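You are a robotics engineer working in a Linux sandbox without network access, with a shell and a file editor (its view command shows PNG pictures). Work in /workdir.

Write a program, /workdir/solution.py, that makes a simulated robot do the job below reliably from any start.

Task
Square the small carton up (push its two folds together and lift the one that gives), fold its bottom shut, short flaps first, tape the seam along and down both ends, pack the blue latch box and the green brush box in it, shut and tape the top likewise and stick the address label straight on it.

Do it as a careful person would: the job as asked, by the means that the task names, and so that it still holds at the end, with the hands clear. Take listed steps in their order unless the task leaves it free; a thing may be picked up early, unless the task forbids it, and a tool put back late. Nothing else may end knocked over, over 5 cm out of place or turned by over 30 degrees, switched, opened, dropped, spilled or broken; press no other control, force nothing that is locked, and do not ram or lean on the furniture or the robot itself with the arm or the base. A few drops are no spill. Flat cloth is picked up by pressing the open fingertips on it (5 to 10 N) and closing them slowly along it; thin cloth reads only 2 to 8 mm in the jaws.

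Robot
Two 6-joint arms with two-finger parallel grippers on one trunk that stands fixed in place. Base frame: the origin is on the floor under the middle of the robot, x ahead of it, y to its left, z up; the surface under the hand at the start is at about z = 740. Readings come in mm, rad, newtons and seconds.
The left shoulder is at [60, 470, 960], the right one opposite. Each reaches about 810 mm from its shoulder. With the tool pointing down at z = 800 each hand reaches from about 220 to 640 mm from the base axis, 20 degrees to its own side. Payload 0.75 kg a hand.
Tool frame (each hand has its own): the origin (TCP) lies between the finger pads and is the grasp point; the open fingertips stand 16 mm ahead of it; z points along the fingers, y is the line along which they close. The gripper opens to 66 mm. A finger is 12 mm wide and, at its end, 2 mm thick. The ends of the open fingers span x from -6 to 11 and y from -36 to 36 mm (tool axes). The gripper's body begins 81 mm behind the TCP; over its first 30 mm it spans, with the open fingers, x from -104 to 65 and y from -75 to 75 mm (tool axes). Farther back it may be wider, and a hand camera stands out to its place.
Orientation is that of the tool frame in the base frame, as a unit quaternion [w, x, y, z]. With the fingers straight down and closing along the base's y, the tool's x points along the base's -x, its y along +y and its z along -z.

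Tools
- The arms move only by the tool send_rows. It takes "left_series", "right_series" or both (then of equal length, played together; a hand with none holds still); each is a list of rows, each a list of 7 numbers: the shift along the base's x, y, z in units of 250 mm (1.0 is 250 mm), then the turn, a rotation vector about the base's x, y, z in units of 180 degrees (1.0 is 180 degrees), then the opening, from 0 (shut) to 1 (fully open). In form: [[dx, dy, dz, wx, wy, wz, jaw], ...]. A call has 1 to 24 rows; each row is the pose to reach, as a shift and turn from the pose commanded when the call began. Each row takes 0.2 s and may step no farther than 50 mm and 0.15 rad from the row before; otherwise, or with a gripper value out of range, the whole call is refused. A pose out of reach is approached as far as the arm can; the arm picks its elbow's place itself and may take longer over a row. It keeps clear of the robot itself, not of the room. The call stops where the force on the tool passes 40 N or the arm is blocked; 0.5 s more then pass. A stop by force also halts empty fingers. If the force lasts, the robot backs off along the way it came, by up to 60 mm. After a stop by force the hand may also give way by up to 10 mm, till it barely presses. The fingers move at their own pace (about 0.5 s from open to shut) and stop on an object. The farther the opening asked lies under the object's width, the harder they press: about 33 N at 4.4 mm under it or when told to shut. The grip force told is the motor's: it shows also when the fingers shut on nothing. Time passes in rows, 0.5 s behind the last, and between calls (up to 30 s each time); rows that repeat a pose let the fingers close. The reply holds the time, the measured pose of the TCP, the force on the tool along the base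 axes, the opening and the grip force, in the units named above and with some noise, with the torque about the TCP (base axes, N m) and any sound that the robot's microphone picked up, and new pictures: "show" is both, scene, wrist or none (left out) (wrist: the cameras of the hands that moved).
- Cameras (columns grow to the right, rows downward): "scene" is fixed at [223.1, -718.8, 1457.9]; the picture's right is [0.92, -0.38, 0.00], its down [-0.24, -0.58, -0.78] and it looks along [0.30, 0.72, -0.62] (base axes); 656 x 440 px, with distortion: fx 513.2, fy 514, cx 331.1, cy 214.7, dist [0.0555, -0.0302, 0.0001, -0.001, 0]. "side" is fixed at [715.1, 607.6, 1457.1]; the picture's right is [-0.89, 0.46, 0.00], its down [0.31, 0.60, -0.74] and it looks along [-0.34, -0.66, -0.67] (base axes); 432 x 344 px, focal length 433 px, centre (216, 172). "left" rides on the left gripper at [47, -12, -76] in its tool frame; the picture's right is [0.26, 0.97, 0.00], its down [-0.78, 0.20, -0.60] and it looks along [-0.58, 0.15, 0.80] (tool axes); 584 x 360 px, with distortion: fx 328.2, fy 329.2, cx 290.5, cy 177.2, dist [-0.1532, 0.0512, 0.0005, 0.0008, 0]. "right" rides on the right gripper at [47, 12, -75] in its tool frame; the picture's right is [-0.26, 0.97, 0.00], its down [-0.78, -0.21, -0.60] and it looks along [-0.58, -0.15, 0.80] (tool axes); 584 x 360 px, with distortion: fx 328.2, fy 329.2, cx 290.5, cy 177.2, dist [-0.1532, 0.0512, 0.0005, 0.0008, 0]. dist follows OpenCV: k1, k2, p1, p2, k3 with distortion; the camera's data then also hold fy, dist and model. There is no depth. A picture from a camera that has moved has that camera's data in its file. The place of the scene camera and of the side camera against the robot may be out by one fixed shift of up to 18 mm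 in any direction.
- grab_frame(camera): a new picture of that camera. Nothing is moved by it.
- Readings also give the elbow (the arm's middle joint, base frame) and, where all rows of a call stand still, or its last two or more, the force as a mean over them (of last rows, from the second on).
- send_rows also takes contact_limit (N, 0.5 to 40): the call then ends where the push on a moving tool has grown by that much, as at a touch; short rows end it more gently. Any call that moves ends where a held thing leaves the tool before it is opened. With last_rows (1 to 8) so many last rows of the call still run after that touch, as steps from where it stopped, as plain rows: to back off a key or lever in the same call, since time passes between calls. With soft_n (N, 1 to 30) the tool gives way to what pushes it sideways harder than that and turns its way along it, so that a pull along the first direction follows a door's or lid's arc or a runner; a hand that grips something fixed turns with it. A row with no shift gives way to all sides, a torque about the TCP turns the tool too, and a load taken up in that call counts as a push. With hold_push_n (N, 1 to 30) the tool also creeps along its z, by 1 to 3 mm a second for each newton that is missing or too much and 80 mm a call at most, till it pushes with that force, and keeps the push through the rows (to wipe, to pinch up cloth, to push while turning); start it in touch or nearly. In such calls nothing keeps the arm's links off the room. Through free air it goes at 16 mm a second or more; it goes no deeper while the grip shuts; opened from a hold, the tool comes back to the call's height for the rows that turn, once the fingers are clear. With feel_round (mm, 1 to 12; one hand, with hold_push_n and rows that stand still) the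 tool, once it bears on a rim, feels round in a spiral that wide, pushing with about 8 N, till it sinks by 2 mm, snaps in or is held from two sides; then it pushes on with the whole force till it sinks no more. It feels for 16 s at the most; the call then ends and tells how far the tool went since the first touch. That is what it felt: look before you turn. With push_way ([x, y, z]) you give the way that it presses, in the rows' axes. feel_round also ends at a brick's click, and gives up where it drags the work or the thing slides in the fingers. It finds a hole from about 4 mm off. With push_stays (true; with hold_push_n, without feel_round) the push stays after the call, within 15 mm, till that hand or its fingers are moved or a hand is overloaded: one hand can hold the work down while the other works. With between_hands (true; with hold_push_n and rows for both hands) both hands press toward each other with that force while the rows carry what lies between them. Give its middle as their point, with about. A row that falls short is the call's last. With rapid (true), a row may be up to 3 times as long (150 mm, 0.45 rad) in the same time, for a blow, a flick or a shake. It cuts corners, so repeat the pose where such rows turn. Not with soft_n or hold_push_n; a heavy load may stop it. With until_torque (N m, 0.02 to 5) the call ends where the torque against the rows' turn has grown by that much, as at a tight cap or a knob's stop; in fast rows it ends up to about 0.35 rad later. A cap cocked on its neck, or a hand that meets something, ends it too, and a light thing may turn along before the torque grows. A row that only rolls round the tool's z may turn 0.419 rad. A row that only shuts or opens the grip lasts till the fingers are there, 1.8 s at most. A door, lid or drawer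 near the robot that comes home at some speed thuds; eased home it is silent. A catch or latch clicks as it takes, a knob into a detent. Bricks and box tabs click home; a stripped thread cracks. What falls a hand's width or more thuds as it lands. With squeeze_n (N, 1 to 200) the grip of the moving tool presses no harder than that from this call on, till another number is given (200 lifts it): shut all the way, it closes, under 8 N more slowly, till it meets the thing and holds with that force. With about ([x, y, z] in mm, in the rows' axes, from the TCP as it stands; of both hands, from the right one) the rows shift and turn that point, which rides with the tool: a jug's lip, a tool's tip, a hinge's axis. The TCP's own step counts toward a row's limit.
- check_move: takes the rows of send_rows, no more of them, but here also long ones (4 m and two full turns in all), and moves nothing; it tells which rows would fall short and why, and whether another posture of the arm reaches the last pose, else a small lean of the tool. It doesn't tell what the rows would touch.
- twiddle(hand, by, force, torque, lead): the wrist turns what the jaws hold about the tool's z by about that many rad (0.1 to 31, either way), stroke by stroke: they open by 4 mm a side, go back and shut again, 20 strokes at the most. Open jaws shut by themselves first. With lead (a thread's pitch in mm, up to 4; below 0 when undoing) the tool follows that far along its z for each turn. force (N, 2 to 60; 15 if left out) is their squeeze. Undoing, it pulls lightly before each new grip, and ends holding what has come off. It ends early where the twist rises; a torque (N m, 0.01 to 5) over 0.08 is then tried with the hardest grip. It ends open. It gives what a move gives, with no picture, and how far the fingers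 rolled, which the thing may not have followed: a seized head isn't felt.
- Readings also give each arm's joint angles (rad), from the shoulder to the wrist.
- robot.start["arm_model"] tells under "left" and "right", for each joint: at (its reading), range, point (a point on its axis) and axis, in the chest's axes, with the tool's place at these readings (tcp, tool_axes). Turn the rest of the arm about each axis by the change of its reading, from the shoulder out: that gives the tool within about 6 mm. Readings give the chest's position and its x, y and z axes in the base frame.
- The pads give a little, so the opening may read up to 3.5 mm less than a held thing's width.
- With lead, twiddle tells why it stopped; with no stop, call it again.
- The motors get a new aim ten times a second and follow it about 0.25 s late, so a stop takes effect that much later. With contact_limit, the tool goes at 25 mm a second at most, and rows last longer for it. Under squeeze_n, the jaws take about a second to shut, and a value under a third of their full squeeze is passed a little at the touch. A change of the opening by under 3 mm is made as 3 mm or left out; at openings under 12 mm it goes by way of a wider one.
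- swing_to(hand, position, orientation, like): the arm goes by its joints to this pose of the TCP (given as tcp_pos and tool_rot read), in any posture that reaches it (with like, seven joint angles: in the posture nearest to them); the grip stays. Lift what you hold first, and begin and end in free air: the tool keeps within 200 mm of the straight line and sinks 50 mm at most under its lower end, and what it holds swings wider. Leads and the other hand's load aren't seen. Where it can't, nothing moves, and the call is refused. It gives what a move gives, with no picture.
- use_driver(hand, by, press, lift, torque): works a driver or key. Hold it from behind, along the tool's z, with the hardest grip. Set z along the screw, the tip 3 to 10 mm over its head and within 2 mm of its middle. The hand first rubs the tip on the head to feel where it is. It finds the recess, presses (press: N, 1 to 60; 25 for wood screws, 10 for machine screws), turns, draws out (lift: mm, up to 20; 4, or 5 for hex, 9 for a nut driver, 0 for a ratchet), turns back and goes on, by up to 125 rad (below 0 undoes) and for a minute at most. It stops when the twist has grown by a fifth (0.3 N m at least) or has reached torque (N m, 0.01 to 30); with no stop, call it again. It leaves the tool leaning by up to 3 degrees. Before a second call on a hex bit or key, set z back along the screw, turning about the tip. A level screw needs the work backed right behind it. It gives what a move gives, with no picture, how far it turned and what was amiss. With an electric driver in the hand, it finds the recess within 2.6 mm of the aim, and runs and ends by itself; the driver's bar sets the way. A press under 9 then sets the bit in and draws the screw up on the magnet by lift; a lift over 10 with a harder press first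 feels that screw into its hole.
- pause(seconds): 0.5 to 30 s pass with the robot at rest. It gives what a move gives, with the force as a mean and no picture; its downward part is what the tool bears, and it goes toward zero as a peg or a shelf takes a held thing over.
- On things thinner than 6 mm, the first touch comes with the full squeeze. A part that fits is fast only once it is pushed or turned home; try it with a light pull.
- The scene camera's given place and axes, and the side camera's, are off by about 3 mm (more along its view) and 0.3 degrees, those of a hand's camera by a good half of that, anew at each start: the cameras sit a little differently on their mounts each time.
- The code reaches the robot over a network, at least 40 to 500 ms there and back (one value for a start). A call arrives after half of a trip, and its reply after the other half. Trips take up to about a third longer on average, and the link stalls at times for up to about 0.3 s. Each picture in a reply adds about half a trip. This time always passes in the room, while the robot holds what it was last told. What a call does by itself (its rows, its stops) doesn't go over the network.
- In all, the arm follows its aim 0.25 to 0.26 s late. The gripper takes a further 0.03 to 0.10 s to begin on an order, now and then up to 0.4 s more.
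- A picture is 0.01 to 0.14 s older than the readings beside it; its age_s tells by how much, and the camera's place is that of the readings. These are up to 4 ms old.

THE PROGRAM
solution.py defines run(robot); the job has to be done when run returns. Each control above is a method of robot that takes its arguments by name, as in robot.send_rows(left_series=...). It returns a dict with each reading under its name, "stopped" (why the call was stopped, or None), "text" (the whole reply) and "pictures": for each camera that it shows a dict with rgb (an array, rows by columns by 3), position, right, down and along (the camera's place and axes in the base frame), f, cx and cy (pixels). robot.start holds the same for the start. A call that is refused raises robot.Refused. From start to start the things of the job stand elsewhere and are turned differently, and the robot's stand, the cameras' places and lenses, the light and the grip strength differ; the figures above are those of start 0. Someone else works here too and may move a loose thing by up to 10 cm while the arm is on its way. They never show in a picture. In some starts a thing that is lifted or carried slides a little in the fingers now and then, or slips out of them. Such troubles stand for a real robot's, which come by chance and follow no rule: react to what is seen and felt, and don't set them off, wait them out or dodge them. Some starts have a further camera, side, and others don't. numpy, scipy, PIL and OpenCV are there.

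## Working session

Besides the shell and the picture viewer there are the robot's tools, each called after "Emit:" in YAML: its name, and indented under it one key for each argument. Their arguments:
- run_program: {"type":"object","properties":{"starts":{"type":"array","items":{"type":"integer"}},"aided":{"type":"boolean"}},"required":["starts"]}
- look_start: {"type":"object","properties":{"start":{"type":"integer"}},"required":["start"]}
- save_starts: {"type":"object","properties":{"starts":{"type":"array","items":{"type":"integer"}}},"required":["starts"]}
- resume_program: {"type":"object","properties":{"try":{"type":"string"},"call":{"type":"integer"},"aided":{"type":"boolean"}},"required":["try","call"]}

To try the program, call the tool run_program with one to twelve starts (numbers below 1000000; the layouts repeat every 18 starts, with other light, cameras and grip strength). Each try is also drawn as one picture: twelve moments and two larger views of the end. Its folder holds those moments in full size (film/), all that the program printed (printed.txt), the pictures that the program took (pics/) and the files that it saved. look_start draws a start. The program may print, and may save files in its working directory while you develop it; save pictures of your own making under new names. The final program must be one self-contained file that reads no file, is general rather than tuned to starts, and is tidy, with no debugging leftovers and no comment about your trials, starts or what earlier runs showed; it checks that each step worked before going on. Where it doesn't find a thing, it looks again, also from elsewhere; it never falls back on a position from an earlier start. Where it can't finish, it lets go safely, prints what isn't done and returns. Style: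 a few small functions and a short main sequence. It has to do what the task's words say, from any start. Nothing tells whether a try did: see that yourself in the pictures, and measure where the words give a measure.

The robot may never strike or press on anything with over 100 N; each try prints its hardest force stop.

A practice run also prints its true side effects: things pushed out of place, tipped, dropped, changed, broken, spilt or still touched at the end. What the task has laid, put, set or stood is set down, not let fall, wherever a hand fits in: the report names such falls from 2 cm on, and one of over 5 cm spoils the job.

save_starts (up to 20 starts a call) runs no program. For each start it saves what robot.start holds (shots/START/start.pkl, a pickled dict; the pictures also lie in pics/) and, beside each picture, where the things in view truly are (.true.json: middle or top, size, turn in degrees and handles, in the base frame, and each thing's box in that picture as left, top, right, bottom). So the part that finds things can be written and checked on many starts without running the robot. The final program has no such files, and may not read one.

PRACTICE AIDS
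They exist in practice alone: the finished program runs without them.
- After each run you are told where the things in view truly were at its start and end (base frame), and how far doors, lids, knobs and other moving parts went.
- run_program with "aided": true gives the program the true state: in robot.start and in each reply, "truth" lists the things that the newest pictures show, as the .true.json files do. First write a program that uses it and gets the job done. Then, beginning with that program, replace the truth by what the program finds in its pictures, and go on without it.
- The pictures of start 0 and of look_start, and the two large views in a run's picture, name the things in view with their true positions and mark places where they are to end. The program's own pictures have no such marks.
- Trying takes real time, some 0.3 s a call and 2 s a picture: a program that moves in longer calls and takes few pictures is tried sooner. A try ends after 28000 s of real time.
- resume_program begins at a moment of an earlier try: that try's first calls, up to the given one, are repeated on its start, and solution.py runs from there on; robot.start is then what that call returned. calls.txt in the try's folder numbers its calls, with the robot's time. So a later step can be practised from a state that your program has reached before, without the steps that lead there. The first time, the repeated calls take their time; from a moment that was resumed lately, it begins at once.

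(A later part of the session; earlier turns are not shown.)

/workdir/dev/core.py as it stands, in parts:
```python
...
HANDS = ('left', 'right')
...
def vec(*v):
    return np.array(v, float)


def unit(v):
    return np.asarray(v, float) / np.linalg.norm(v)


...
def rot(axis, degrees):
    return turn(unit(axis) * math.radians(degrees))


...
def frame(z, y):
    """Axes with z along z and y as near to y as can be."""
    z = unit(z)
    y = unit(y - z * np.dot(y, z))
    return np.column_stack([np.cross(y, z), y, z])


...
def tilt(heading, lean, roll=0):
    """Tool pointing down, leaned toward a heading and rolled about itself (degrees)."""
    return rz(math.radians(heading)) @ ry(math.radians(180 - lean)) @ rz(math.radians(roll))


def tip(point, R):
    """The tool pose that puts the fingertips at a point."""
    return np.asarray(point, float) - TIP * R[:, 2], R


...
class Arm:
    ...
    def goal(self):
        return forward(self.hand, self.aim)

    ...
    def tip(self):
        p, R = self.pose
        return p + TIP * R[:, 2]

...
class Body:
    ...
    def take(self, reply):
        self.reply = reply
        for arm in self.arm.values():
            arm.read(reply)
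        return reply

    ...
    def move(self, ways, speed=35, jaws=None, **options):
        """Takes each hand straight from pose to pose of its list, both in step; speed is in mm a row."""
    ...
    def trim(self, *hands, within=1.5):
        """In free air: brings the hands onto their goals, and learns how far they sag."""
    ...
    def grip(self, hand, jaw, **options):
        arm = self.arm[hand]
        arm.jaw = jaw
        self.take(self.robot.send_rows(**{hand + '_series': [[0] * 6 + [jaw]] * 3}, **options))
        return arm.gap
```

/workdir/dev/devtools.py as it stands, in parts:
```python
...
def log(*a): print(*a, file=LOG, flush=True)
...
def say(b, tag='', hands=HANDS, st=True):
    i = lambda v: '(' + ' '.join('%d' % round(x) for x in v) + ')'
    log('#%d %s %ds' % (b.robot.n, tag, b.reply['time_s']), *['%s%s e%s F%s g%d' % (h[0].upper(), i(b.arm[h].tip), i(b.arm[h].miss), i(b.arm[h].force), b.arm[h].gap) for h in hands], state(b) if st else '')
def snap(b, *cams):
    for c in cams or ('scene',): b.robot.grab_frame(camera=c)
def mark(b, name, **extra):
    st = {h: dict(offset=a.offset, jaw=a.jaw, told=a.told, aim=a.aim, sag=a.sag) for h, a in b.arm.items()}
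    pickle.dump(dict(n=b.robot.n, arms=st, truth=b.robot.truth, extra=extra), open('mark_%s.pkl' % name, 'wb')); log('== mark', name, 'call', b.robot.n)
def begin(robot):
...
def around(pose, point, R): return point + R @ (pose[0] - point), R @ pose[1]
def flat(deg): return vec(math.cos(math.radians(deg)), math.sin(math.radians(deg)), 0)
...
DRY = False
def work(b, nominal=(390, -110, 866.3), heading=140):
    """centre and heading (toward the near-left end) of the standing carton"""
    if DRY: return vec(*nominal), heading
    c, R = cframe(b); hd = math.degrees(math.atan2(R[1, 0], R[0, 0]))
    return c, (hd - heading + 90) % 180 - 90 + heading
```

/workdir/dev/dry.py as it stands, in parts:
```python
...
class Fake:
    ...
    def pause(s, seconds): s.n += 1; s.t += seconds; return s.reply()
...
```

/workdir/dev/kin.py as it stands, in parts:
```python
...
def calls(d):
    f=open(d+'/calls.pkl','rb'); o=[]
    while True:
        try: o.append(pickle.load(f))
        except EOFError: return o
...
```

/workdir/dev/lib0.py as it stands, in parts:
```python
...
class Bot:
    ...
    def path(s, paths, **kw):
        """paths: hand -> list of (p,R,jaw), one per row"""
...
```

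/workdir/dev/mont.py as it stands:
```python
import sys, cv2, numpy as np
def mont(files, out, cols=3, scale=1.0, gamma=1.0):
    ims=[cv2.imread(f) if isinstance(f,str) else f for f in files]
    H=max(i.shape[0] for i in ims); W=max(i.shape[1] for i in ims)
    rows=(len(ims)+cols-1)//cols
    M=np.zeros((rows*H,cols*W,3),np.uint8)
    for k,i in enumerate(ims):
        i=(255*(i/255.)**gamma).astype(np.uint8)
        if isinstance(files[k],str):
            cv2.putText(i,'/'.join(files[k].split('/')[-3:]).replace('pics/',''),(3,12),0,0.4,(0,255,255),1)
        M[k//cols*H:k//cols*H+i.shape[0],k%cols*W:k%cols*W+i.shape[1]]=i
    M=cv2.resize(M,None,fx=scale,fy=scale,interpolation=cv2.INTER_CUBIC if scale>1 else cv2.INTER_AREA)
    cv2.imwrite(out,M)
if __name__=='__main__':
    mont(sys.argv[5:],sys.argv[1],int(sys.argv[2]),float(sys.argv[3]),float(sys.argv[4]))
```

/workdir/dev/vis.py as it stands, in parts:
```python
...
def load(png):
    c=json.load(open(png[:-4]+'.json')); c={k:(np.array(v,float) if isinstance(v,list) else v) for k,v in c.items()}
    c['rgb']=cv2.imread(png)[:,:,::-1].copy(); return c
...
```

```bash
cd /workdir && cat dev/devtools.py dev/build.py dev/dry.py dev/last.sh && cat dev/e4.py && ls dev runs
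```

```text
import pickle
np.set_printoptions(precision=1, suppress=True, linewidth=200)
LOG = open('log.txt', 'w')
def log(*a): print(*a, file=LOG, flush=True)
class Rec:
    def __init__(s, robot):
        s._r = robot; s.start = robot.start; s.Refused = robot.Refused; s.f = open('calls.pkl', 'wb'); s.n = 0; s.body = None; s.truth = {}
        pickle.dump(('start', {}, s.strip(robot.start), None), s.f)
    def strip(s, r): return {k: (v if k != 'pictures' else {c: {a: b for a, b in p.items() if a != 'rgb'} for c, p in v.items()}) for k, v in r.items()}
    def __getattr__(s, n):
        def f(**k):
            r = getattr(s._r, n)(**k); s.n += 1
            pickle.dump((n, k, s.strip(r), None), s.f); s.f.flush()
            s.truth.update({t['name']: t for t in r.get('truth', [])})
            if r.get('stopped'): log('  #%d STOP' % s.n, r['stopped'][:110])
            for l in r['text'].split('\n'):
                if 'sound' in l or 'heard' in l or 'microphone' in l: log('  #%d' % s.n, l[:100])
            return r
        return f
def state(b):
    T = {t['name']: t for t in b.reply.get('truth', [])}
    f = lambda n: ('%d' % round(T['small carton ' + n]['now'])) if 'small carton ' + n in T else '?'
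    w = f('left wall') if f('left wall') != '?' else f('right wall')
    s = 'w%s' % w + ''.join(' %s[%s]' % (e[0], ' '.join(f('%s %s flap' % (k, e)) for k in ('left', 'right', 'front', 'back'))) for e in ('bottom', 'top'))
    return s + ' ' + cstate(b)
def say(b, tag='', hands=HANDS, st=True):
    i = lambda v: '(' + ' '.join('%d' % round(x) for x in v) + ')'
    log('#%d %s %ds' % (b.robot.n, tag, b.reply['time_s']), *['%s%s e%s F%s g%d' % (h[0].upper(), i(b.arm[h].tip), i(b.arm[h].miss), i(b.arm[h].force), b.arm[h].gap) for h in hands], state(b) if st else '')
def snap(b, *cams):
    for c in cams or ('scene',): b.robot.grab_frame(camera=c)
def mark(b, name, **extra):
    st = {h: dict(offset=a.offset, jaw=a.jaw, told=a.told, aim=a.aim, sag=a.sag) for h, a in b.arm.items()}
    pickle.dump(dict(n=b.robot.n, arms=st, truth=b.robot.truth, extra=extra), open('mark_%s.pkl' % name, 'wb')); log('== mark', name, 'call', b.robot.n)
def begin(robot):
    b = Body(Rec(robot)); b.extra = {}
    b.robot.truth.update({t['name']: t for t in robot.start.get('truth', [])})
    if RESUME:
        import base64
        st = pickle.loads(base64.b64decode(RESUME)); b.robot.n = st['n']; b.extra = st['extra']
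        b.robot.truth = {**st['truth'], **b.robot.truth}
        for h, a in b.arm.items(): a.__dict__.update(st['arms'][h])
        return b
    b.left.offset = np.radians([1.5, .1, .35, -3.5, -1.7, 1.5]); b.right.offset = np.radians([.4, .8, -.4, -2.2, .46, -1.3])
    for a in b.arm.values(): a.settle(); a.jaw = 1. if a.gap > 60 else 0.
    return b
def at(point, R, local): return np.asarray(point, float) - R @ np.asarray(local, float), R
def where(arm, local): return arm.pose[0] + arm.pose[1] @ np.asarray(local, float)
def servo(b, h, target, local=(0, 0, 16), axes=(0, 1, 2), n=4, tol=0.7):
    for _ in range(n):
        d = np.zeros(3); e = np.asarray(target, float) - where(b.arm[h], local)
        d[list(axes)] = e[list(axes)]
        if np.linalg.norm(d) < tol: break
        b.shift({h: d * 0.9}, 5)
def wall(b): return b.robot.truth['small carton left wall']['now']
def cframe(b):
    """true carton frame: centre, axes (e1 to left wall, e2 front->back, e3 bottom->top)"""
    T = {t['name']: t for t in b.reply['truth']}; A, P = [], []
    for n, d, h in (('left', vec(111.75, 0, 0), 46.7), ('right', vec(-111.75, 0, 0), 46.7), ('back', vec(0, 76.75, 0), 50.7), ('front', vec(0, -76.75, 0), 50.7)):
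        w = T.get('small carton %s wall' % n if n != 'front' else 'small carton')
        if w: A.append(d); P.append(w['centre'])
        for e, s in (('bottom', -1), ('top', 1)):
            f = T.get('small carton %s %s flap' % (n, e))
            if f: A.append(d + s * h * Z); P.append(f['pivot'])
    A, P = np.array(A), np.array(P, float)
    R = Rotation.align_vectors(P - P.mean(0), A - A.mean(0))[0].as_matrix()
    return P.mean(0) - R @ A.mean(0), R
def cstate(b):
    try: c, R = cframe(b)
    except Exception: return ''
    return 'c(%d %d %d) h%d e1z%.2f e2z%.2f e3z%.2f' % (*c, math.degrees(math.atan2(R[1, 0], R[0, 0])), *R[2])
def around(pose, point, R): return point + R @ (pose[0] - point), R @ pose[1]
def flat(deg): return vec(math.cos(math.radians(deg)), math.sin(math.radians(deg)), 0)
def look_pose(hand, eye, target, up, row=80):
    """Tool pose that puts the hand camera at eye, with target on the middle column at this row; up is the picture's up."""
    s = -SIDE[hand]; right = unit([.26 * s, .97, 0]); along = unit([-.58, .15 * s, .80]); down = np.cross(along, right)
    ray = unit(along + down * (row - 177) / 329)
    R = frame(np.asarray(target, float) - eye, up) @ frame(ray, -down).T
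    return eye - R @ vec(47, -12 * s, -75.5), R
DRY = False
def work(b, nominal=(390, -110, 866.3), heading=140):
    """centre and heading (toward the near-left end) of the standing carton"""
    if DRY: return vec(*nominal), heading
    c, R = cframe(b); hd = math.degrees(math.atan2(R[1, 0], R[0, 0]))
    return c, (hd - heading + 90) % 180 - 90 + heading
# usage: build.py exp.py [run-number markname]
import sys, glob, base64, pickle
src=open('/workdir/dev/core.py').read(); res='None'
if len(sys.argv)>2:
    d=glob.glob('/workdir/runs/%03d_*'%int(sys.argv[2]))[0]; raw=open(d+'/mark_%s.pkl'%sys.argv[3],'rb').read()
    res=repr(base64.b64encode(raw).decode()); print('resume', d.split('/')[-1], 'call', pickle.loads(raw)['n'])
open('/workdir/solution.py','w').write(src+'\nRESUME = %s\n'%res+open('/workdir/dev/devtools.py').read()+open('/workdir/dev/'+sys.argv[1]).read())
import py_compile; py_compile.compile('/workdir/solution.py',doraise=True)
"""Dry run of solution.py against a perfect robot: reports joint limits, reach, and hand-to-table/hand-to-hand clearances."""
import sys, os, pickle, base64, json, glob, numpy as np
sys.path.insert(0, '/workdir'); os.chdir('/workdir/tmp')
import importlib.util
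spec = importlib.util.spec_from_file_location('sol', '/workdir/solution.py'); S = importlib.util.module_from_spec(spec); spec.loader.exec_module(S)
from scipy.spatial.transform import Rotation
def hull(jaw):
    g = 2 + 33 * jaw
    P = [(x, s * g, 16) for x in (-6, 11) for s in (1, -1)] + [(x, s * (g + 10), -40) for x in (-10, 15) for s in (1, -1)]
    P += [(x, y, z) for x in (-25, 0, 25) for y in (-75, -40, 0, 40, 75) for z in (-81, -111)]
    P += [(x, y, z) for x in (-104, -65, 65) for y in (-25, 25) for z in (-81, -125)]
    P += [(x, y, z) for x in (-30, 30) for y in (-30, 30) for z in (-150, -200)]
    return np.array(P, float)
class Fake:
    class Refused(Exception): pass
    def __init__(s):
        s.start = pickle.load(open('/workdir/shots/13/start.pkl', 'rb')); s.t = 0; s.n = 0
        s.off = {'left': np.radians([1.5, .1, .35, -3.5, -1.7, 1.5]), 'right': np.radians([.4, .8, -.4, -2.2, .46, -1.3])}
        s.told, s.q, s.jaw, s.sag = {}, {}, {}, {h: np.zeros(6) for h in S.HANDS}
        from layouts import layout
        s.truth = list(layout(13).values())
        if 'yellow tape gun' not in [t['name'] for t in s.truth]: s.truth.append(dict(name='yellow tape gun', centre=[459, -476, 769], yaw=10, handles=[[370, -509, 769]]))
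        for h in S.HANDS:
            a = S.Arm(h, s.start); s.told[h], s.q[h], s.jaw[h] = a.told, a.q, 1.
        if getattr(S, 'RESUME', None):
            st = pickle.loads(base64.b64decode(S.RESUME)); s.n = st['n']; s.truth = list({**{t['name']: t for t in s.truth}, **st['truth']}.values())
            for h in S.HANDS:
                a = st['arms'][h]; s.told[h], s.q[h], s.jaw[h], s.sag[h], s.off[h] = a['told'], a['aim'] - a['offset'] + a['sag'], a['jaw'], a['sag'], a['offset']
        s.start = dict(s.start, **s.reply())
    def reply(s):
        r = dict(time_s=s.t, stopped=None, text='', pictures={}, truth=s.truth)
        for h in S.HANDS:
            q = s.q[h] - s.sag[h]; p, R = S.forward(h, q); x, y, z, w = Rotation.from_matrix(R).as_quat()
            r.update({h + '_tcp_pos': list(p), h + '_tool_rot': [w, x, y, z], h + '_joint angles': list(np.insert(q, 2, 0)), h + '_finger_gap': 66 * s.jaw[h], h + '_contact_force': [0, 0, 0]})
        return r
    def send_rows(s, left_series=None, right_series=None, **k):
        s.n += 1; ser = {h: r for h, r in (('left', left_series), ('right', right_series)) if r}; base = dict(s.told); W = {}
        def warn(key, v):
            if v > 0: W[key] = max(W.get(key, 0), v)
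        n = len(next(iter(ser.values()))); assert n <= 24
        for i in range(n):
            for h, rows in ser.items():
                r = np.array(rows[i]); p, R = base[h][0] + 250 * r[:3], S.turn(r[3:6] * np.pi) @ base[h][1]
                assert np.linalg.norm(p - s.told[h][0]) <= 50.01 and np.linalg.norm(S.rotvec(R @ s.told[h][1].T)) <= .1501
                q = S.inverse(h, p, R, s.q[h]); warn(h + ' jump', np.degrees(np.abs(q - s.q[h]).max()) - 20)
                s.told[h], s.q[h], s.jaw[h] = (p, R), q, r[6]
                warn(h + ' reach>595', np.linalg.norm(p - S.HAND * R[:, 2] - S.SHOULDER[h]) - 595)
                for j in range(6): warn('%s q%d' % (h, j + 1), np.degrees(max(S.LOW[j] - q[j], q[j] - S.HIGH[j])))
                warn(h + ' singular', 12 - abs(np.degrees(q[4])))
            P = {}
            for h in S.HANDS:
                p, R = S.forward(h, s.q[h] - s.sag[h] + s.off[h]); P[h] = p + hull(s.jaw[h]) @ R.T
                warn(h + ' body<760', 760 - P[h][8:, 2].min())
                warn(h + ' platform', np.minimum(190 - P[h][:, 0], 850 - P[h][:, 2]).max())
            warn('hands<35', 35 - np.linalg.norm(P['left'][:, None] - P['right'][None], axis=2).min())
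        s.t += .2 * n + .9
        if W: print('#%d' % s.n, {k: round(float(v)) for k, v in W.items()})
        return s.reply()
    def grab_frame(s, camera): s.n += 1; return dict(text='', pictures={}, truth=s.truth)
    def pause(s, seconds): s.n += 1; s.t += seconds; return s.reply()
sys.path.insert(0, '/workdir/dev')
S.DRY = True; f = Fake(); S.run(f); print('dry ok: %d s, calls %d' % (f.t, f.n))
#!/bin/bash
# usage: last.sh npics cols scale [gamma]
cd /workdir; date +%T; D=$(ls -d runs/* | tail -1); echo $D; cut -c1-200 $D/log.txt; tail -n 6 $D/printed.txt
[ -n "$1" ] && python3 dev/mont.py tmp/a.png ${2:-3} ${3:-1} ${4:-0.7} $(ls $D/pics/*.png | grep -v 000_ | tail -$1)
def run(robot):
    b = begin(robot); Rg = b.right.goal[1]; ax = np.cross(Z, Rg[:, 2]); P = vec(380, -160, 1000)
    b.move({'right': [(b.right.goal[0] + 50 * Z, Rg), (P, rot(ax, 45) @ Rg), (P, rot(ax, 90) @ Rg)]}, 20)
    Rd = rot(Z, -130) @ rot(ax, 90) @ Rg; goal = vec(390, -110, 0) + 77 * flat(-130)
    b.move({'right': [(P, rot(Z, -60) @ rot(ax, 90) @ Rg), (goal + 1000 * Z, Rd), (goal + 940 * Z, Rd)]}, 20); b.trim('right')
    b.move({'right': (goal + 917 * Z, Rd)}, 6); b.grip('right', 0.6); b.shift({'right': 120 * Z}, 20); say(b, 'out'); snap(b, 'scene')
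    c, hd = work(b); d = flat(hd)
    mark(b, 'stood')
    Rs = {'left': tilt(hd + 180, 20), 'right': tilt(hd, 20, 180)}; sg = {'left': 1, 'right': -1}
    def way(pts): return {h: [tip(c + sg[h] * (110 - s) * d + (46.7 + z) * Z, Rs[h]) for s, z in pts] for h in HANDS}
    b.move(way([(-25, 105)]), jaws={'left': 0, 'right': 0}); b.move(way([(-25, 45)])); b.trim('left', 'right'); say(b, 'short0'); snap(b, 'scene')
    b.move(way([(10, 45), (40, 32)]), 8); say(b, 'short1')
    b.move(way([(50, 4)]), 8); say(b, 'short2'); snap(b, 'scene', 'side')
    b.move(way([(45, 30), (35, 70)]), 8); say(b, 'released')
    b.move(way([(45, 30), (50, 4), (48, -20)]), 8); say(b, 'short3')
    b.move(way([(50, 4), (45, 30)]), 8); say(b, 'released')
    b.move(way([(50, 4), (48, -20), (42, -38)]), 8); say(b, 'short4'); snap(b, 'scene', 'side')
    b.move(way([(48, -20), (50, 4), (45, 30)]), 8); say(b, 'released')
    b.move(way([(20, 110)])); snap(b, 'scene', 'side'); say(b, 'up')
    mark(b, 'shorts')
    T = vec(400, 130, 1100); b.swing({'left': (T, tilt(-45, 80)), 'right': look_pose('right', vec(270, -10, 1100), T - 70 * flat(-45), -Z)}, jaws={'right': 1}); snap(b, 'right')
    log(b.left.pose, b.right.pose)
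    b.swing({'left': (T, tilt(-45, 80, 90))}); snap(b, 'right'); b.grip('left', 1); snap(b, 'right')
    log(b.left.pose, b.right.pose)
dev:
build.py
calib_test.py
core.py
devtools.py
dry.py
e1.py
e2.py
e3.py
e4.py
kin.py
last.sh
layouts.py
lib0.py
mont.py
vis.py

runs:
002_start13
003_start13
004_start13
005_start13
006_start13
007_start13
008_start13
009_start13
009_start15
010_start13
011_start13
012_start13
013_start13
014_start13
015_start13
016_start13
017_start13
018_start13
019_start13
020_start13
```

```bash
cd /workdir && cat runs/020_start13/log.txt | cut -c1-220; ls runs/020_start13 runs/020_start13/pics; python3 - <<'E'
import pickle
f=open('runs/020_start13/calls.pkl','rb')
L=[]
while True:
    try: L.append(pickle.load(f))
    except EOFError: break
for t in L[-8][2].get('truth',[]): print(t)
E
```

```text
#48 out 104s L(386 250 956) e(6 0 6) F(0 0 0) g0 R(342 -169 1020) e(2 0 -1) F(3 2 0) g39 w85 b[0 0 0 0] t[? 0 0 0] c(392 -115 866) h-40 e1z-0.00 e2z0.00 e3z-1.00
== mark stood call 49
#54 short0 114s L(292 -27 957) e(1 0 -1) F(2 -4 2) g0 R(495 -205 959) e(0 -1 1) F(-2 -2 -2) g0 w85 b[0 0 0 0] t[1 0 0 0] c(393 -115 866) h-40 e1z0.00 e2z0.00 e3z-1.00
#56 short1 118s L(337 -69 943) e(-3 1 -2) F(-3 4 0) g0 R(448 -164 948) e(2 -3 3) F(-2 -2 -2) g0 w35 b[3 4 -1 -2] t[? 0 0 0] c(393 -116 866) h-19 e1z0.02 e2z0.05 e3z-1.00
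#57 short2 120s L(345 -75 913) e(-3 1 -4) F(-3 6 -2) g0 R(440 -157 922) e(1 -2 5) F(0 -1 -2) g0 w27 b[3 3 -1 -2] t[? 0 0 -1] c(388 -121 866) h-16 e1z0.02 e2z0.06 e3z-1.00
#60 released 125s L(334 -66 970) e(-2 0 -13) F(-3 5 -4) g0 R(450 -166 988) e(0 -2 5) F(-4 -3 -2) g0 w39 b[2 2 0 -1] t[1 0 ? -1] c(387 -124 898) h-3 e1z0.03 e2z0.03 e3z-1.00
#61 short3 129s L(346 -74 891) e(0 1 -2) F(4 -6 2) g0 R(441 -154 911) e(0 2 18) F(1 -1 12) g0 w28 b[1 1 0 -1] t[1 0 ? -3] c(378 -115 866) h-3 e1z-0.05 e2z-0.06 e3z-1.00
#62 released 132s L(342 -74 930) e(-2 -1 -13) F(6 -13 2) g0 R(442 -160 944) e(0 -1 1) F(4 2 -1) g0 w36 b[1 1 1 0] t[1 0 ? -1] c(385 -116 866) h9 e1z-0.04 e2z-0.04 e3z-1.00
#63 short4 135s L(339 -69 868) e(-2 2 -7) F(3 -8 1) g0 R(444 -159 886) e(0 1 11) F(0 -1 2) g0 w42 b[0 0 2 1] t[1 0 ? 0] c(383 -115 866) h18 e1z-0.03 e2z-0.03 e3z-1.00
#66 released 140s L(343 -72 930) e(-1 1 -12) F(2 -6 1) g0 R(442 -158 943) e(0 0 0) F(4 2 -1) g0 w48 b[0 0 2 1] t[1 0 0 0] c(384 -118 866) h34 e1z0.00 e2z0.00 e3z-1.00
#69 up 142s L(325 -57 1011) e(0 -1 -12) F(-1 2 -3) g0 R(460 -175 1033) e(-1 0 10) F(-11 -7 -6) g0 w55 b[0 0 2 1] t[1 0 0 0] c(392 -117 866) h36 e1z0.00 e2z0.00 e3z-1.00
== mark shorts call 69
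(array([ 407.6,   81.8, 1086.5]), array([[-0.3,  0.7,  0.6],
       [ 0.2,  0.7, -0.7],
       [-0.9, -0. , -0.3]])) (array([ 342.7,   58.1, 1104.2]), array([[-0.2, -0.9,  0.4],
       [-0.4,  0.4,  0.8],
       [-0.9,  0. , -0.5]]))
(array([ 400.2,   79.6, 1097.6]), array([[ 0.6,  0.2,  0.8],
       [ 0.8, -0.2, -0.6],
       [ 0. ,  1. , -0.3]])) (array([ 341.8,   57.4, 1103.4]), array([[-0.2, -0.9,  0.4],
       [-0.4,  0.4,  0.8],
       [-0.9,  0. , -0.5]]))
runs/020_start13:
calls.pkl
calls.txt
film
film.png
log.txt
mark_shorts.pkl
mark_stood.pkl
pics
printed.txt
solution.py

runs/020_start13/pics:
069_scene.json
069_scene.png
076_scene.json
076_scene.png
079_scene.json
079_scene.png
080_side.json
080_side.png
086_scene.json
086_scene.png
087_side.json
087_side.png
090_scene.json
090_scene.png
091_side.json
091_side.png
095_right.json
095_right.png
097_right.json
097_right.png
099_right.json
099_right.png
{'name': 'small carton', 'centre': [374.0, -43.0, 866.0], 'size': [220.0, 101.0, 4.0], 'yaw': -132.0, 'tilt': 90, 'foot_top_z': [816.0, 917.0]}
{'name': 'blue latch box', 'centre': [563.0, 113.0, 760.0], 'size': [50.0, 95.0, 40.0], 'yaw': -89.0, 'tilt': 0, 'foot_top_z': [740.0, 780.0]}
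{'name': 'small carton inside', 'top': [431.0, -95.0, 911.0], 'size': [208.0, 138.0], 'yaw': -132.0}
{'name': 'green brush box', 'centre': [321.0, 248.0, 756.0], 'size': [45.0, 85.0, 32.0], 'yaw': -106.0, 'tilt': 0, 'foot_top_z': [740.0, 772.0]}
{'name': 'address label', 'centre': [550.0, 220.0, 815.0], 'size': [76.0, 114.0, 0.0], 'yaw': -90.0, 'tilt': 0, 'foot_top_z': [814.0, 816.0]}
{'name': 'small carton front bottom flap', 'centre': [375.0, -44.0, 955.0], 'handles': [[400.0, -18.0, 985.0]], 'moves': 'turns', 'axis': [0.67, 0.74, 0.0], 'pivot': [374.0, -43.0, 917.0], 'now': 1.5, 'shut_open': [90.0, 0.0]}
{'name': 'small carton back bottom flap', 'centre': [409.0, -192.0, 955.0], 'handles': [[384.0, -218.0, 985.0]], 'moves': 'turns', 'axis': [-0.67, -0.74, 0.0], 'pivot': [409.0, -192.0, 917.0], 'now': 1.2, 'shut_open': [90.0, 0.0]}
{'name': 'small carton right bottom flap', 'centre': [316.0, -199.0, 951.0], 'handles': [[311.0, -176.0, 981.0]], 'moves': 'turns', 'axis': [-0.21, 0.98, 0.0], 'pivot': [316.0, -199.0, 913.0], 'now': -0.0, 'shut_open': [90.0, 0.0]}
{'name': 'small carton left bottom flap', 'centre': [468.0, -36.0, 951.0], 'handles': [[473.0, -60.0, 981.0]], 'moves': 'turns', 'axis': [0.21, -0.98, 0.0], 'pivot': [468.0, -36.0, 913.0], 'now': 0.3, 'shut_open': [90.0, 0.0]}
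{'name': 'small carton back wall', 'centre': [409.0, -192.0, 866.0], 'moves': 'turns', 'axis': [0.0, 0.0, 1.0], 'pivot': [334.0, -272.0, 866.0], 'now': 125.3, 'shut_open': [90.0, 0.0]}
{'name': 'small carton right wall', 'centre': [316.0, -199.0, 866.0], 'moves': 'turns', 'axis': [0.0, 0.0, 1.0], 'pivot': [302.0, -126.0, 866.0], 'now': 54.7, 'shut_open': [90.0, 0.0]}
{'name': 'small carton left wall', 'centre': [468.0, -36.0, 866.0], 'moves': 'turns', 'axis': [0.0, 0.0, 1.0], 'pivot': [482.0, -110.0, 866.0], 'now': 54.7, 'shut_open': [90.0, 0.0]}
{'name': 'small carton front top flap', 'centre': [375.0, -43.0, 778.0], 'handles': [[375.0, -43.0, 748.0]], 'moves': 'turns', 'axis': [-0.67, -0.74, 0.0], 'pivot': [374.0, -43.0, 816.0], 'now': 0.4, 'shut_open': [90.0, 0.0]}
{'name': 'small carton back top flap', 'centre': [409.0, -192.0, 778.0], 'handles': [[410.0, -192.0, 748.0]], 'moves': 'turns', 'axis': [0.67, 0.74, 0.0], 'pivot': [409.0, -192.0, 816.0], 'now': -0.2, 'shut_open': [90.0, 0.0]}
{'name': 'small carton right top flap', 'centre': [316.0, -199.0, 782.0], 'handles': [[316.0, -199.0, 752.0]], 'moves': 'turns', 'axis': [0.21, -0.98, 0.0], 'pivot': [316.0, -199.0, 820.0], 'now': -0.0, 'shut_open': [90.0, 0.0]}
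{'name': 'small carton left top flap', 'centre': [468.0, -36.0, 782.0], 'handles': [[467.0, -36.0, 752.0]], 'moves': 'turns', 'axis': [-0.21, 0.98, 0.0], 'pivot': [468.0, -36.0, 820.0], 'now': 0.7, 'shut_open': [90.0, 0.0]}
```

```bash
cd /workdir && cat > dev/e5.py <<'E'
def run(robot):
    b = begin(robot); snap(b, 'scene'); b.robot.pause(seconds=0.5)
    b.take(b.robot.pause(seconds=0.5))
    c, hd = work(b); d = flat(hd)
    Rs = {'left': tilt(hd + 180, 20), 'right': tilt(hd, 20, 180)}; sg = {'left': 1, 'right': -1}
    def P(h, s, z): return tip(c + sg[h] * (110 - s) * d + (46.7 + z) * Z, Rs[h])
    b.move({h: P(h, -30, 105) for h in HANDS}, jaws={'left': 1, 'right': 1}); b.move({h: P(h, -30, 60) for h in HANDS}); b.trim('left', 'right'); say(b, 'short0'); snap(b, 'scene')
    for s in (-15, -10, -5, 0, 6, 12):
        b.move({'right': P('right', s, 60)}, 3); say(b, 'R%d' % s, ['right'])
    for s in (-20, -15, -10, -5, 0, 6, 12):
        b.move({'left': P('left', s, 60)}, 3); say(b, 'L%d' % s, ['left'])
    snap(b, 'scene')
    for s, z in ((20, 55), (30, 48), (40, 38), (48, 25), (52, 10)):
        b.move({h: P(h, s, z) for h in HANDS}, 4); say(b, 'B%d' % s)
    snap(b, 'scene', 'side')
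    b.move({h: P(h, 20, 100) for h in HANDS}, 8); say(b, 'rel')
E
python3 dev/build.py e5.py 20 stood && python3 dev/dry.py
```

```text
resume 020_start13 call 49
#53 {'right reach>595': 6}
#73 {'hands<35': 8}
#74 {'hands<35': 12}
dry ok: 42 s, calls 77
```

Emit:
resume_program:
  try: "020_start13"
  call: 49
  aided: true

```text
start 13: the program ran to its end; ended at 159 s after 31 calls; force stops 0; side effects: none; picture: runs/021_start13/film.png
truly, at the start (base frame, mm): small carton middle [445.0, -55.0, 742.0], turned -90.0 degrees; blue latch box middle [562.0, 100.0, 760.0], turned -76.0 degrees; small carton inside top [400.0, -55.0, 818.0], turned -90.0 degrees; green brush box middle [321.0, 248.0, 756.0], turned -106.0 degrees; address label middle [550.0, 220.0, 815.0], turned -90.0 degrees; label feeder middle [576.0, 220.0, 777.0], turned -90.0 degrees; small carton back bottom flap middle [356.0, -205.0, 751.0], turned to 0.0 degrees (shut 90.0, open 0.0); small carton front bottom flap middle [356.0, -55.0, 742.0], turned to 0.0 degrees (shut 90.0, open 0.0); small carton left bottom flap middle [360.0, -20.0, 748.0], turned to 0.0 degrees (shut 90.0, open 0.0); small carton left wall middle [445.0, -20.0, 748.0], turned to 2.0 degrees (shut 90.0, open 0.0); small carton back wall middle [445.0, -205.0, 751.0], turned to 178.0 degrees (shut 90.0, open 0.0); small carton left top flap middle [530.0, -20.0, 748.0], turned to 0.0 degrees (shut 90.0, open 0.0); small carton back top flap middle [534.0, -205.0, 751.0], turned to 0.0 degrees (shut 90.0, open 0.0); small carton front top flap middle [534.0, -55.0, 742.0], turned to 0.0 degrees (shut 90.0, open 0.0)
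truly, at the end (base frame, mm): small carton middle [419.0, -56.0, 866.0], turned -156.0 degrees; blue latch box middle [563.0, 113.0, 760.0], turned -89.0 degrees; small carton inside top [450.0, -126.0, 911.0], turned -156.0 degrees; green brush box middle [321.0, 248.0, 756.0], turned -106.0 degrees; address label middle [550.0, 220.0, 815.0], turned -90.0 degrees; small carton back bottom flap middle [412.0, -210.0, 955.0], turned to -1.1 degrees (shut 90.0, open 0.0); small carton front bottom flap middle [419.0, -56.0, 955.0], turned to -0.2 degrees (shut 90.0, open 0.0); small carton left bottom flap middle [517.0, -88.0, 951.0], turned to 0.8 degrees (shut 90.0, open 0.0); small carton right bottom flap middle [314.0, -178.0, 951.0], turned to 1.1 degrees (shut 90.0, open 0.0); small carton back wall middle [412.0, -209.0, 866.0], turned to 117.4 degrees (shut 90.0, open 0.0); small carton right wall middle [313.0, -178.0, 866.0], turned to 62.6 degrees (shut 90.0, open 0.0); small carton left wall middle [518.0, -88.0, 866.0], turned to 62.6 degrees (shut 90.0, open 0.0); small carton front top flap middle [419.0, -57.0, 778.0], turned to 0.9 degrees (shut 90.0, open 0.0); small carton right top flap middle [313.0, -178.0, 782.0], turned to -0.0 degrees (shut 90.0, open 0.0); small carton back top flap middle [412.0, -209.0, 778.0], turned to 0.6 degrees (shut 90.0, open 0.0); small carton left top flap middle [517.0, -88.0, 782.0], turned to 0.8 degrees (shut 90.0, open 0.0)
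truly, parts that move: small carton back bottom flap turns from 90 (shut) to 0 (open) degrees: 0 at the start, -1.1 to 0 on the way, -1.1 at the end; small carton front bottom flap turns from 90 (shut) to 0 (open) degrees: 0 at the start, -1 to 0.1 on the way, -0.2 at the end; small carton left bottom flap turns from 90 (shut) to 0 (open) degrees: 0 at the start, 0 to 4.9 on the way, 0.8 at the end; small carton left wall turns from 90 (shut) to 0 (open) degrees: 2 at the start, 2 to 86 on the way, 62.6 at the end; small carton back wall turns from 90 (shut) to 0 (open) degrees: 178 at the start, 94 to 178 on the way, 117.4 at the end; small carton left top flap turns from 90 (shut) to 0 (open) degrees: 0 at the start, 0 to 0.8 on the way, 0.8 at the end; small carton back top flap turns from 90 (shut) to 0 (open) degrees: 0 at the start, -0.1 to 0.6 on the way, 0.6 at the end; small carton front top flap turns from 90 (shut) to 0 (open) degrees: 0 at the start, -0.4 to 0.9 on the way, 0.9 at the end
```

```bash
cd /workdir && dev/last.sh 4 2 1
```

```text
20:16:36
runs/021_start13
#57 short0 117s L(287 -23 972) e(0 0 -1) F(-2 3 -2) g66 R(500 -207 972) e(1 0 -1) F(15 6 4) g65 w85 b[0 0 0 0] t[1 0 0 0] c(393 -115 866) h-40 e1z0.00 e2z0.00 e3z-1.00
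#59 R-15 120s R(488 -197 971) e(0 0 -2) F(15 6 3) g65 w85 b[0 0 0 0] t[1 0 0 0] c(393 -114 866) h-40 e1z0.00 e2z0.00 e3z-1.00
#60 R-10 122s R(485 -194 974) e(1 0 1) F(13 5 2) g65 w85 b[0 0 0 0] t[1 0 0 0] c(392 -110 866) h-39 e1z0.00 e2z0.00 e3z-1.00
#61 R-5 124s R(480 -191 975) e(-1 -1 2) F(-5 -3 -4) g65 w85 b[0 0 0 0] t[1 0 0 0] c(390 -106 866) h-37 e1z0.00 e2z0.00 e3z-1.00
#62 R0 126s R(478 -187 973) e(1 0 0) F(13 6 4) g65 w85 b[1 0 0 0] t[1 0 0 0] c(387 -103 866) h-37 e1z0.00 e2z0.00 e3z-1.00
#63 R6 127s R(472 -183 975) e(0 0 2) F(1 0 -2) g65 w85 b[1 0 0 0] t[1 0 0 0] c(382 -99 866) h-37 e1z0.00 e2z0.00 e3z-1.00
#64 R12 129s R(469 -180 975) e(2 0 2) F(6 2 0) g65 w84 b[1 0 0 0] t[1 0 0 0] c(379 -95 866) h-37 e1z0.00 e2z0.00 e3z-1.00
#65 L-20 131s L(293 -30 972) e(-2 1 -1) F(-2 3 0) g66 w83 b[3 4 0 0] t[1 0 0 0] c(380 -99 866) h-36 e1z0.00 e2z0.00 e3z-1.00
#66 L-15 133s L(296 -33 972) e(-3 0 -1) F(-4 4 -1) g66 w80 b[5 5 0 0] t[1 0 0 0] c(379 -104 866) h-34 e1z0.00 e2z0.00 e3z-1.00
#67 L-10 135s L(302 -35 973) e(-1 2 0) F(-3 9 -3) g66 w74 b[5 5 0 0] t[1 0 0 0] c(375 -113 866) h-30 e1z0.00 e2z0.00 e3z-1.00
#68 L-5 137s L(305 -40 972) e(-1 0 -1) F(-3 5 -1) g66 w70 b[5 5 0 0] t[1 0 0 0] c(373 -120 866) h-27 e1z0.00 e2z0.00 e3z-1.00
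#69 L0 138s L(309 -44 971) e(-1 0 -2) F(2 -4 2) g66 w66 b[5 5 0 0] t[1 0 0 0] c(371 -126 866) h-24 e1z0.00 e2z0.00 e3z-1.00
#70 L6 140s L(312 -47 971) e(-2 0 -2) F(-4 6 -2) g66 w63 b[5 5 0 0] t[1 0 0 0] c(371 -130 866) h-22 e1z0.00 e2z0.00 e3z-1.00
#71 L12 142s L(317 -51 971) e(-2 0 -2) F(-3 6 -1) g66 w59 b[4 5 0 0] t[1 0 0 0] c(370 -136 866) h-19 e1z0.00 e2z0.00 e3z-1.00
#73 B20 144s L(323 -56 966) e(-2 1 -1) F(-5 10 -3) g66 R(463 -175 971) e(2 -1 3) F(5 1 1) g65 w52 b[4 4 -1 -1] t[1 0 0 0] c(373 -134 866) h-13 e1z0.00 e2z0.00 e3z-1.00
#74 B30 146s L(329 -64 960) e(-3 -1 -1) F(-1 0 0) g66 R(456 -170 966) e(2 -2 5) F(1 -1 -2) g65 w44 b[4 4 -1 -1] t[1 0 0 0] c(368 -138 866) h-9 e1z0.00 e2z0.00 e3z-1.00
#75 B40 148s L(338 -70 951) e(-3 0 0) F(-1 1 2) g66 R(448 -163 955) e(2 -2 4) F(-1 -1 -2) g65 w40 b[3 3 -1 -1] t[1 0 0 0] c(379 -128 866) h2 e1z0.00 e2z0.00 e3z-1.00
#76 B48 151s L(343 -75 940) e(-4 0 2) F(-7 12 -3) g66 R(441 -157 943) e(1 -1 5) F(3 1 0) g65 w35 b[3 3 -1 -1] t[1 0 0 0] c(383 -121 866) h9 e1z0.00 e2z0.00 e3z-1.00
#77 B52 153s L(346 -77 924) e(-3 1 1) F(-7 12 -3) g66 R(438 -154 929) e(0 -1 6) F(4 2 0) g65 w33 b[2 2 -1 -1] t[1 0 0 0] c(385 -117 866) h13 e1z0.00 e2z0.01 e3z-1.00
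#80 rel 158s L(325 -57 1005) e(0 -1 -8) F(-1 4 -4) g66 R(460 -174 1024) e(-1 0 11) F(-4 -2 -2) g65 w63 b[1 1 0 -1] t[1 ? 1 1] c(414 -128 866) h12 e1z-0.01 e2z-0.03 e3z-1.00
```

```bash
cd /workdir && cat > dev/calls.py <<'E'
import pickle, glob, sys, numpy as np
def calls(n):
    f=open(glob.glob('/workdir/runs/%03d_*'%n)[0]+'/calls.pkl','rb'); L=[]
    while True:
        try: L.append(pickle.load(f))
        except EOFError: return L
def truth(r): return {t['name'].replace('small carton ',''):t for t in r.get('truth',[])}
E
python3 - <<'E'
import sys; sys.path.insert(0,'dev')
from calls import *
for i,(n,k,r,_) in enumerate(calls(21)):
    if n!='send_rows': continue
    T=truth(r); g=lambda s:T.get(s,{}).get('now')
    print(i+49, r['time_s'], g('left wall'), [g(x+' bottom flap') for x in ('left','right','front','back')], [T.get(x+' bottom flap',{}).get('pivot',[0,0])[:2] for x in ('left','right')])
E
python3 - <<'E'
import cv2
im=cv2.imread('/workdir/runs/021_start13/film.png'); print(im.shape)
import glob
fs=sorted(glob.glob('/workdir/runs/021_start13/pics/*_s*.png'))[-4:]; print(fs)
E
```

```text
53 111.3 85.4 [0.0, -0.0, 0.1, 0.0] [[480.0, -187.0], [307.0, -44.0]]
54 113.2 85.4 [0.0, -0.0, 0.1, 0.0] [[480.0, -187.0], [307.0, -44.0]]
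55 114.8 85.4 [0.0, -0.0, 0.1, 0.0] [[480.0, -187.0], [307.0, -44.0]]
56 116.4 85.4 [0.0, -0.0, 0.1, 0.0] [[480.0, -187.0], [307.0, -44.0]]
57 117.9 85.4 [0.0, -0.0, 0.1, 0.0] [[480.0, -187.0], [307.0, -44.0]]
59 120.8 85.4 [0.1, -0.0, 0.1, 0.0] [[480.0, -186.0], [307.0, -44.0]]
60 122.6 85.4 [0.3, -0.0, 0.1, 0.0] [[481.0, -179.0], [304.0, -42.0]]
61 124.3 85.3 [0.5, -0.0, 0.1, 0.0] [[480.0, -173.0], [300.0, -40.0]]
62 126.0 85.0 [0.7, -0.0, 0.1, 0.0] [[477.0, -169.0], [297.0, -37.0]]
63 127.7 84.7 [0.8, -0.0, 0.1, 0.0] [[473.0, -165.0], [292.0, -33.0]]
64 129.6 84.5 [0.9, -0.0, 0.1, 0.0] [[470.0, -161.0], [289.0, -30.0]]
65 131.8 83.1 [3.4, 4.0, 0.1, 0.0] [[473.0, -162.0], [288.0, -36.0]]
66 133.5 79.6 [4.7, 4.9, 0.1, 0.0] [[475.0, -162.0], [283.0, -47.0]]
67 135.2 73.9 [4.9, 4.9, 0.1, 0.0] [[476.0, -161.0], [274.0, -66.0]]
68 137.0 69.5 [4.9, 4.9, 0.1, 0.0] [[477.0, -160.0], [269.0, -80.0]]
69 138.7 65.6 [4.7, 4.8, 0.1, 0.0] [[478.0, -159.0], [265.0, -93.0]]
70 140.3 62.7 [4.6, 4.8, 0.1, 0.0] [[479.0, -158.0], [263.0, -103.0]]
71 142.1 59.0 [4.5, 4.6, -0.1, -0.2] [[480.0, -157.0], [260.0, -116.0]]
73 144.6 51.8 [3.5, 3.5, -0.6, -0.7] [[484.0, -138.0], [262.0, -130.0]]
74 146.7 43.7 [3.5, 3.6, -0.7, -0.7] [[480.0, -130.0], [258.0, -146.0]]
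75 148.8 39.9 [3.1, 3.4, -0.7, -1.0] [[486.0, -96.0], [273.0, -161.0]]
76 151.0 35.2 [2.9, 2.7, -0.9, -1.0] [[484.0, -74.0], [283.0, -169.0]]
77 153.2 32.6 [2.2, 1.8, -1.0, -1.0] [[481.0, -61.0], [290.0, -174.0]]
80 158.2 62.6 [0.8, 1.1, -0.2, -1.1] [[518.0, -88.0], [313.0, -178.0]]
(1000, 1280, 3)
['/workdir/runs/021_start13/pics/082_scene.png', '/workdir/runs/021_start13/pics/099_scene.png', '/workdir/runs/021_start13/pics/106_scene.png', '/workdir/runs/021_start13/pics/107_side.png']
```

View /workdir/tmp/a.png

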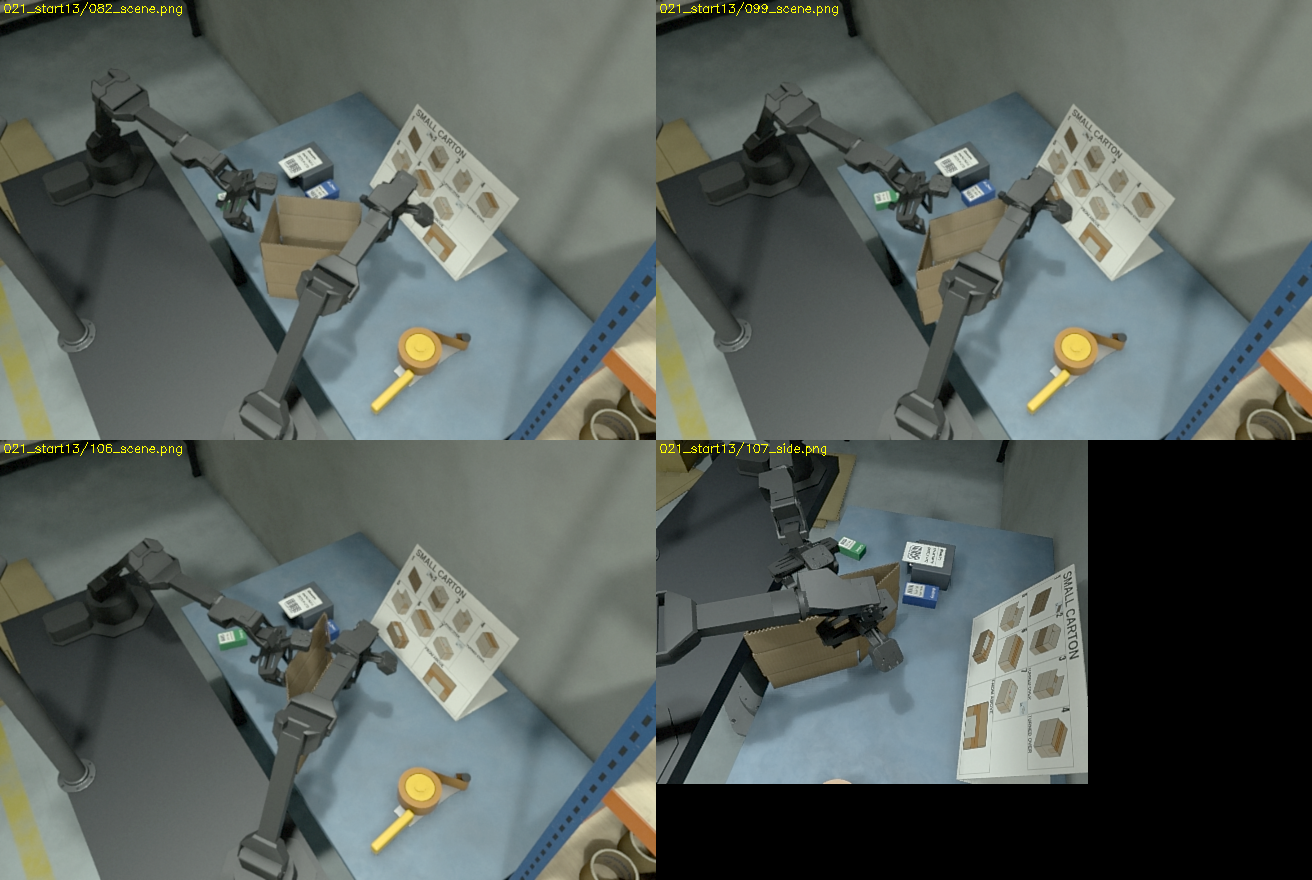

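```bash
cd /workdir && cat > dev/e6.py <<'E'
def run(robot):
    b = begin(robot); snap(b, 'scene'); b.take(b.robot.pause(seconds=0.5))
    c, hd = work(b); T = b.robot.truth['small carton right bottom flap']
    ax = unit(T['axis']); H = vec(*T['pivot']); d = np.cross(ax, Z)   # d inward
    if DRY: H, d = c + 111.75 * flat(hd) + 46.7 * Z, -flat(hd); ax = np.cross(Z, d)
    log(ax, H, d)
    R0 = frame(-Z, -d); P0 = (H + 62 * Z, R0); hinge = H + 1.75 * d
    P = lambda a, up=0: around((P0[0] + up * Z, R0), hinge, rot(ax, a))
    b.move({'left': (b.left.goal[0] + vec(0, 40, 60), b.left.goal[1]), 'right': P(0, 60)}, jaws={'right': 0.7}); b.trim('right')
    b.move({'right': P(0)}, 15); b.trim('right'); a0 = 0
    for a in (12, 25, 45):
        b.grip('right', 0); say(b, 'grip', ['right'])
        b.move({'right': [P(x) for x in np.linspace(a0, a, 8)[1:]]}, 8); say(b, 'at%d' % a, ['right'])
        if a == 45: snap(b, 'scene', 'side'); mark(b, 'p45')
        b.grip('right', 1); say(b, 'open', ['right'])
        for _ in range(2):
            b.take(b.robot.pause(seconds=1)); f = b.robot.truth['small carton right bottom flap']['now']
            b.move({'right': P(max(f, 0) if not DRY else a / 3)}, 10); say(b, 'follow %.1f' % f, ['right'])
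        a0 = f
    b.move({'right': P(a0, 70)}); b.take(b.robot.pause(seconds=5)); say(b, 'end', ['right']); snap(b, 'scene')
E
python3 dev/build.py e6.py 20 stood && python3 dev/dry.py
```

```text
resume 020_start13 call 49
dry ok: 48 s, calls 79
```

Emit:
resume_program:
  try: "020_start13"
  call: 49
  aided: true

```text
start 13: the program ran to its end; ended at 172 s after 34 calls; force stops 0; side effects: none; picture: runs/022_start13/film.png
truly, at the start (base frame, mm): small carton middle [445.0, -55.0, 742.0], turned -90.0 degrees; blue latch box middle [562.0, 100.0, 760.0], turned -76.0 degrees; small carton inside top [400.0, -55.0, 818.0], turned -90.0 degrees; green brush box middle [321.0, 248.0, 756.0], turned -106.0 degrees; address label middle [550.0, 220.0, 815.0], turned -90.0 degrees; label feeder middle [576.0, 220.0, 777.0], turned -90.0 degrees; small carton back bottom flap middle [356.0, -205.0, 751.0], turned to 0.0 degrees (shut 90.0, open 0.0); small carton front bottom flap middle [356.0, -55.0, 742.0], turned to 0.0 degrees (shut 90.0, open 0.0); small carton left bottom flap middle [360.0, -20.0, 748.0], turned to 0.0 degrees (shut 90.0, open 0.0); small carton left wall middle [445.0, -20.0, 748.0], turned to 2.0 degrees (shut 90.0, open 0.0); small carton back wall middle [445.0, -205.0, 751.0], turned to 178.0 degrees (shut 90.0, open 0.0); small carton left top flap middle [530.0, -20.0, 748.0], turned to 0.0 degrees (shut 90.0, open 0.0); small carton back top flap middle [534.0, -205.0, 751.0], turned to 0.0 degrees (shut 90.0, open 0.0); small carton front top flap middle [534.0, -55.0, 742.0], turned to 0.0 degrees (shut 90.0, open 0.0)
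truly, at the end (base frame, mm): small carton middle [453.0, -64.0, 866.0], turned 141.0 degrees; blue latch box middle [563.0, 113.0, 760.0], turned -89.0 degrees; small carton inside top [405.0, -124.0, 911.0], turned 141.0 degrees; green brush box middle [321.0, 248.0, 756.0], turned -106.0 degrees; address label middle [550.0, 220.0, 815.0], turned -90.0 degrees; small carton right bottom flap middle [322.0, -59.0, 949.0], turned to 19.6 degrees (shut 90.0, open 0.0); small carton back bottom flap middle [346.0, -176.0, 955.0], turned to -1.3 degrees (shut 90.0, open 0.0); small carton front bottom flap middle [453.0, -64.0, 955.0], turned to 0.1 degrees (shut 90.0, open 0.0); small carton right wall middle [313.0, -50.0, 866.0], turned to 84.9 degrees (shut 90.0, open 0.0); small carton back wall middle [347.0, -175.0, 866.0], turned to 95.1 degrees (shut 90.0, open 0.0); small carton left bottom flap middle [487.0, -190.0, 951.0], turned to 0.0 degrees (shut 90.0, open 0.0); small carton left wall middle [487.0, -190.0, 866.0], turned to 84.9 degrees (shut 90.0, open 0.0); small carton right top flap middle [313.0, -50.0, 782.0], turned to -0.0 degrees (shut 90.0, open 0.0); small carton back top flap middle [347.0, -175.0, 778.0], turned to 0.1 degrees (shut 90.0, open 0.0); small carton front top flap middle [452.0, -65.0, 778.0], turned to 1.1 degrees (shut 90.0, open 0.0); small carton left top flap middle [487.0, -190.0, 782.0], turned to 0.8 degrees (shut 90.0, open 0.0)
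truly, parts that move: small carton back bottom flap turns from 90 (shut) to 0 (open) degrees: 0 at the start, -1.3 to 0 on the way, -1.3 at the end; small carton front bottom flap turns from 90 (shut) to 0 (open) degrees: 0 at the start, 0 to 0.1 on the way, 0.1 at the end; small carton left bottom flap turns from 90 (shut) to 0 (open) degrees: 0 at the start, 0 to 0 on the way, 0 at the end; small carton left wall turns from 90 (shut) to 0 (open) degrees: 2 at the start, 2 to 85.4 on the way, 84.9 at the end; small carton back wall turns from 90 (shut) to 0 (open) degrees: 178 at the start, 94.6 to 178 on the way, 95.1 at the end; small carton left top flap turns from 90 (shut) to 0 (open) degrees: 0 at the start, 0 to 0.8 on the way, 0.8 at the end; small carton back top flap turns from 90 (shut) to 0 (open) degrees: 0 at the start, 0 to 0.1 on the way, 0.1 at the end; small carton front top flap turns from 90 (shut) to 0 (open) degrees: 0 at the start, 0 to 1.1 on the way, 1.1 at the end
```

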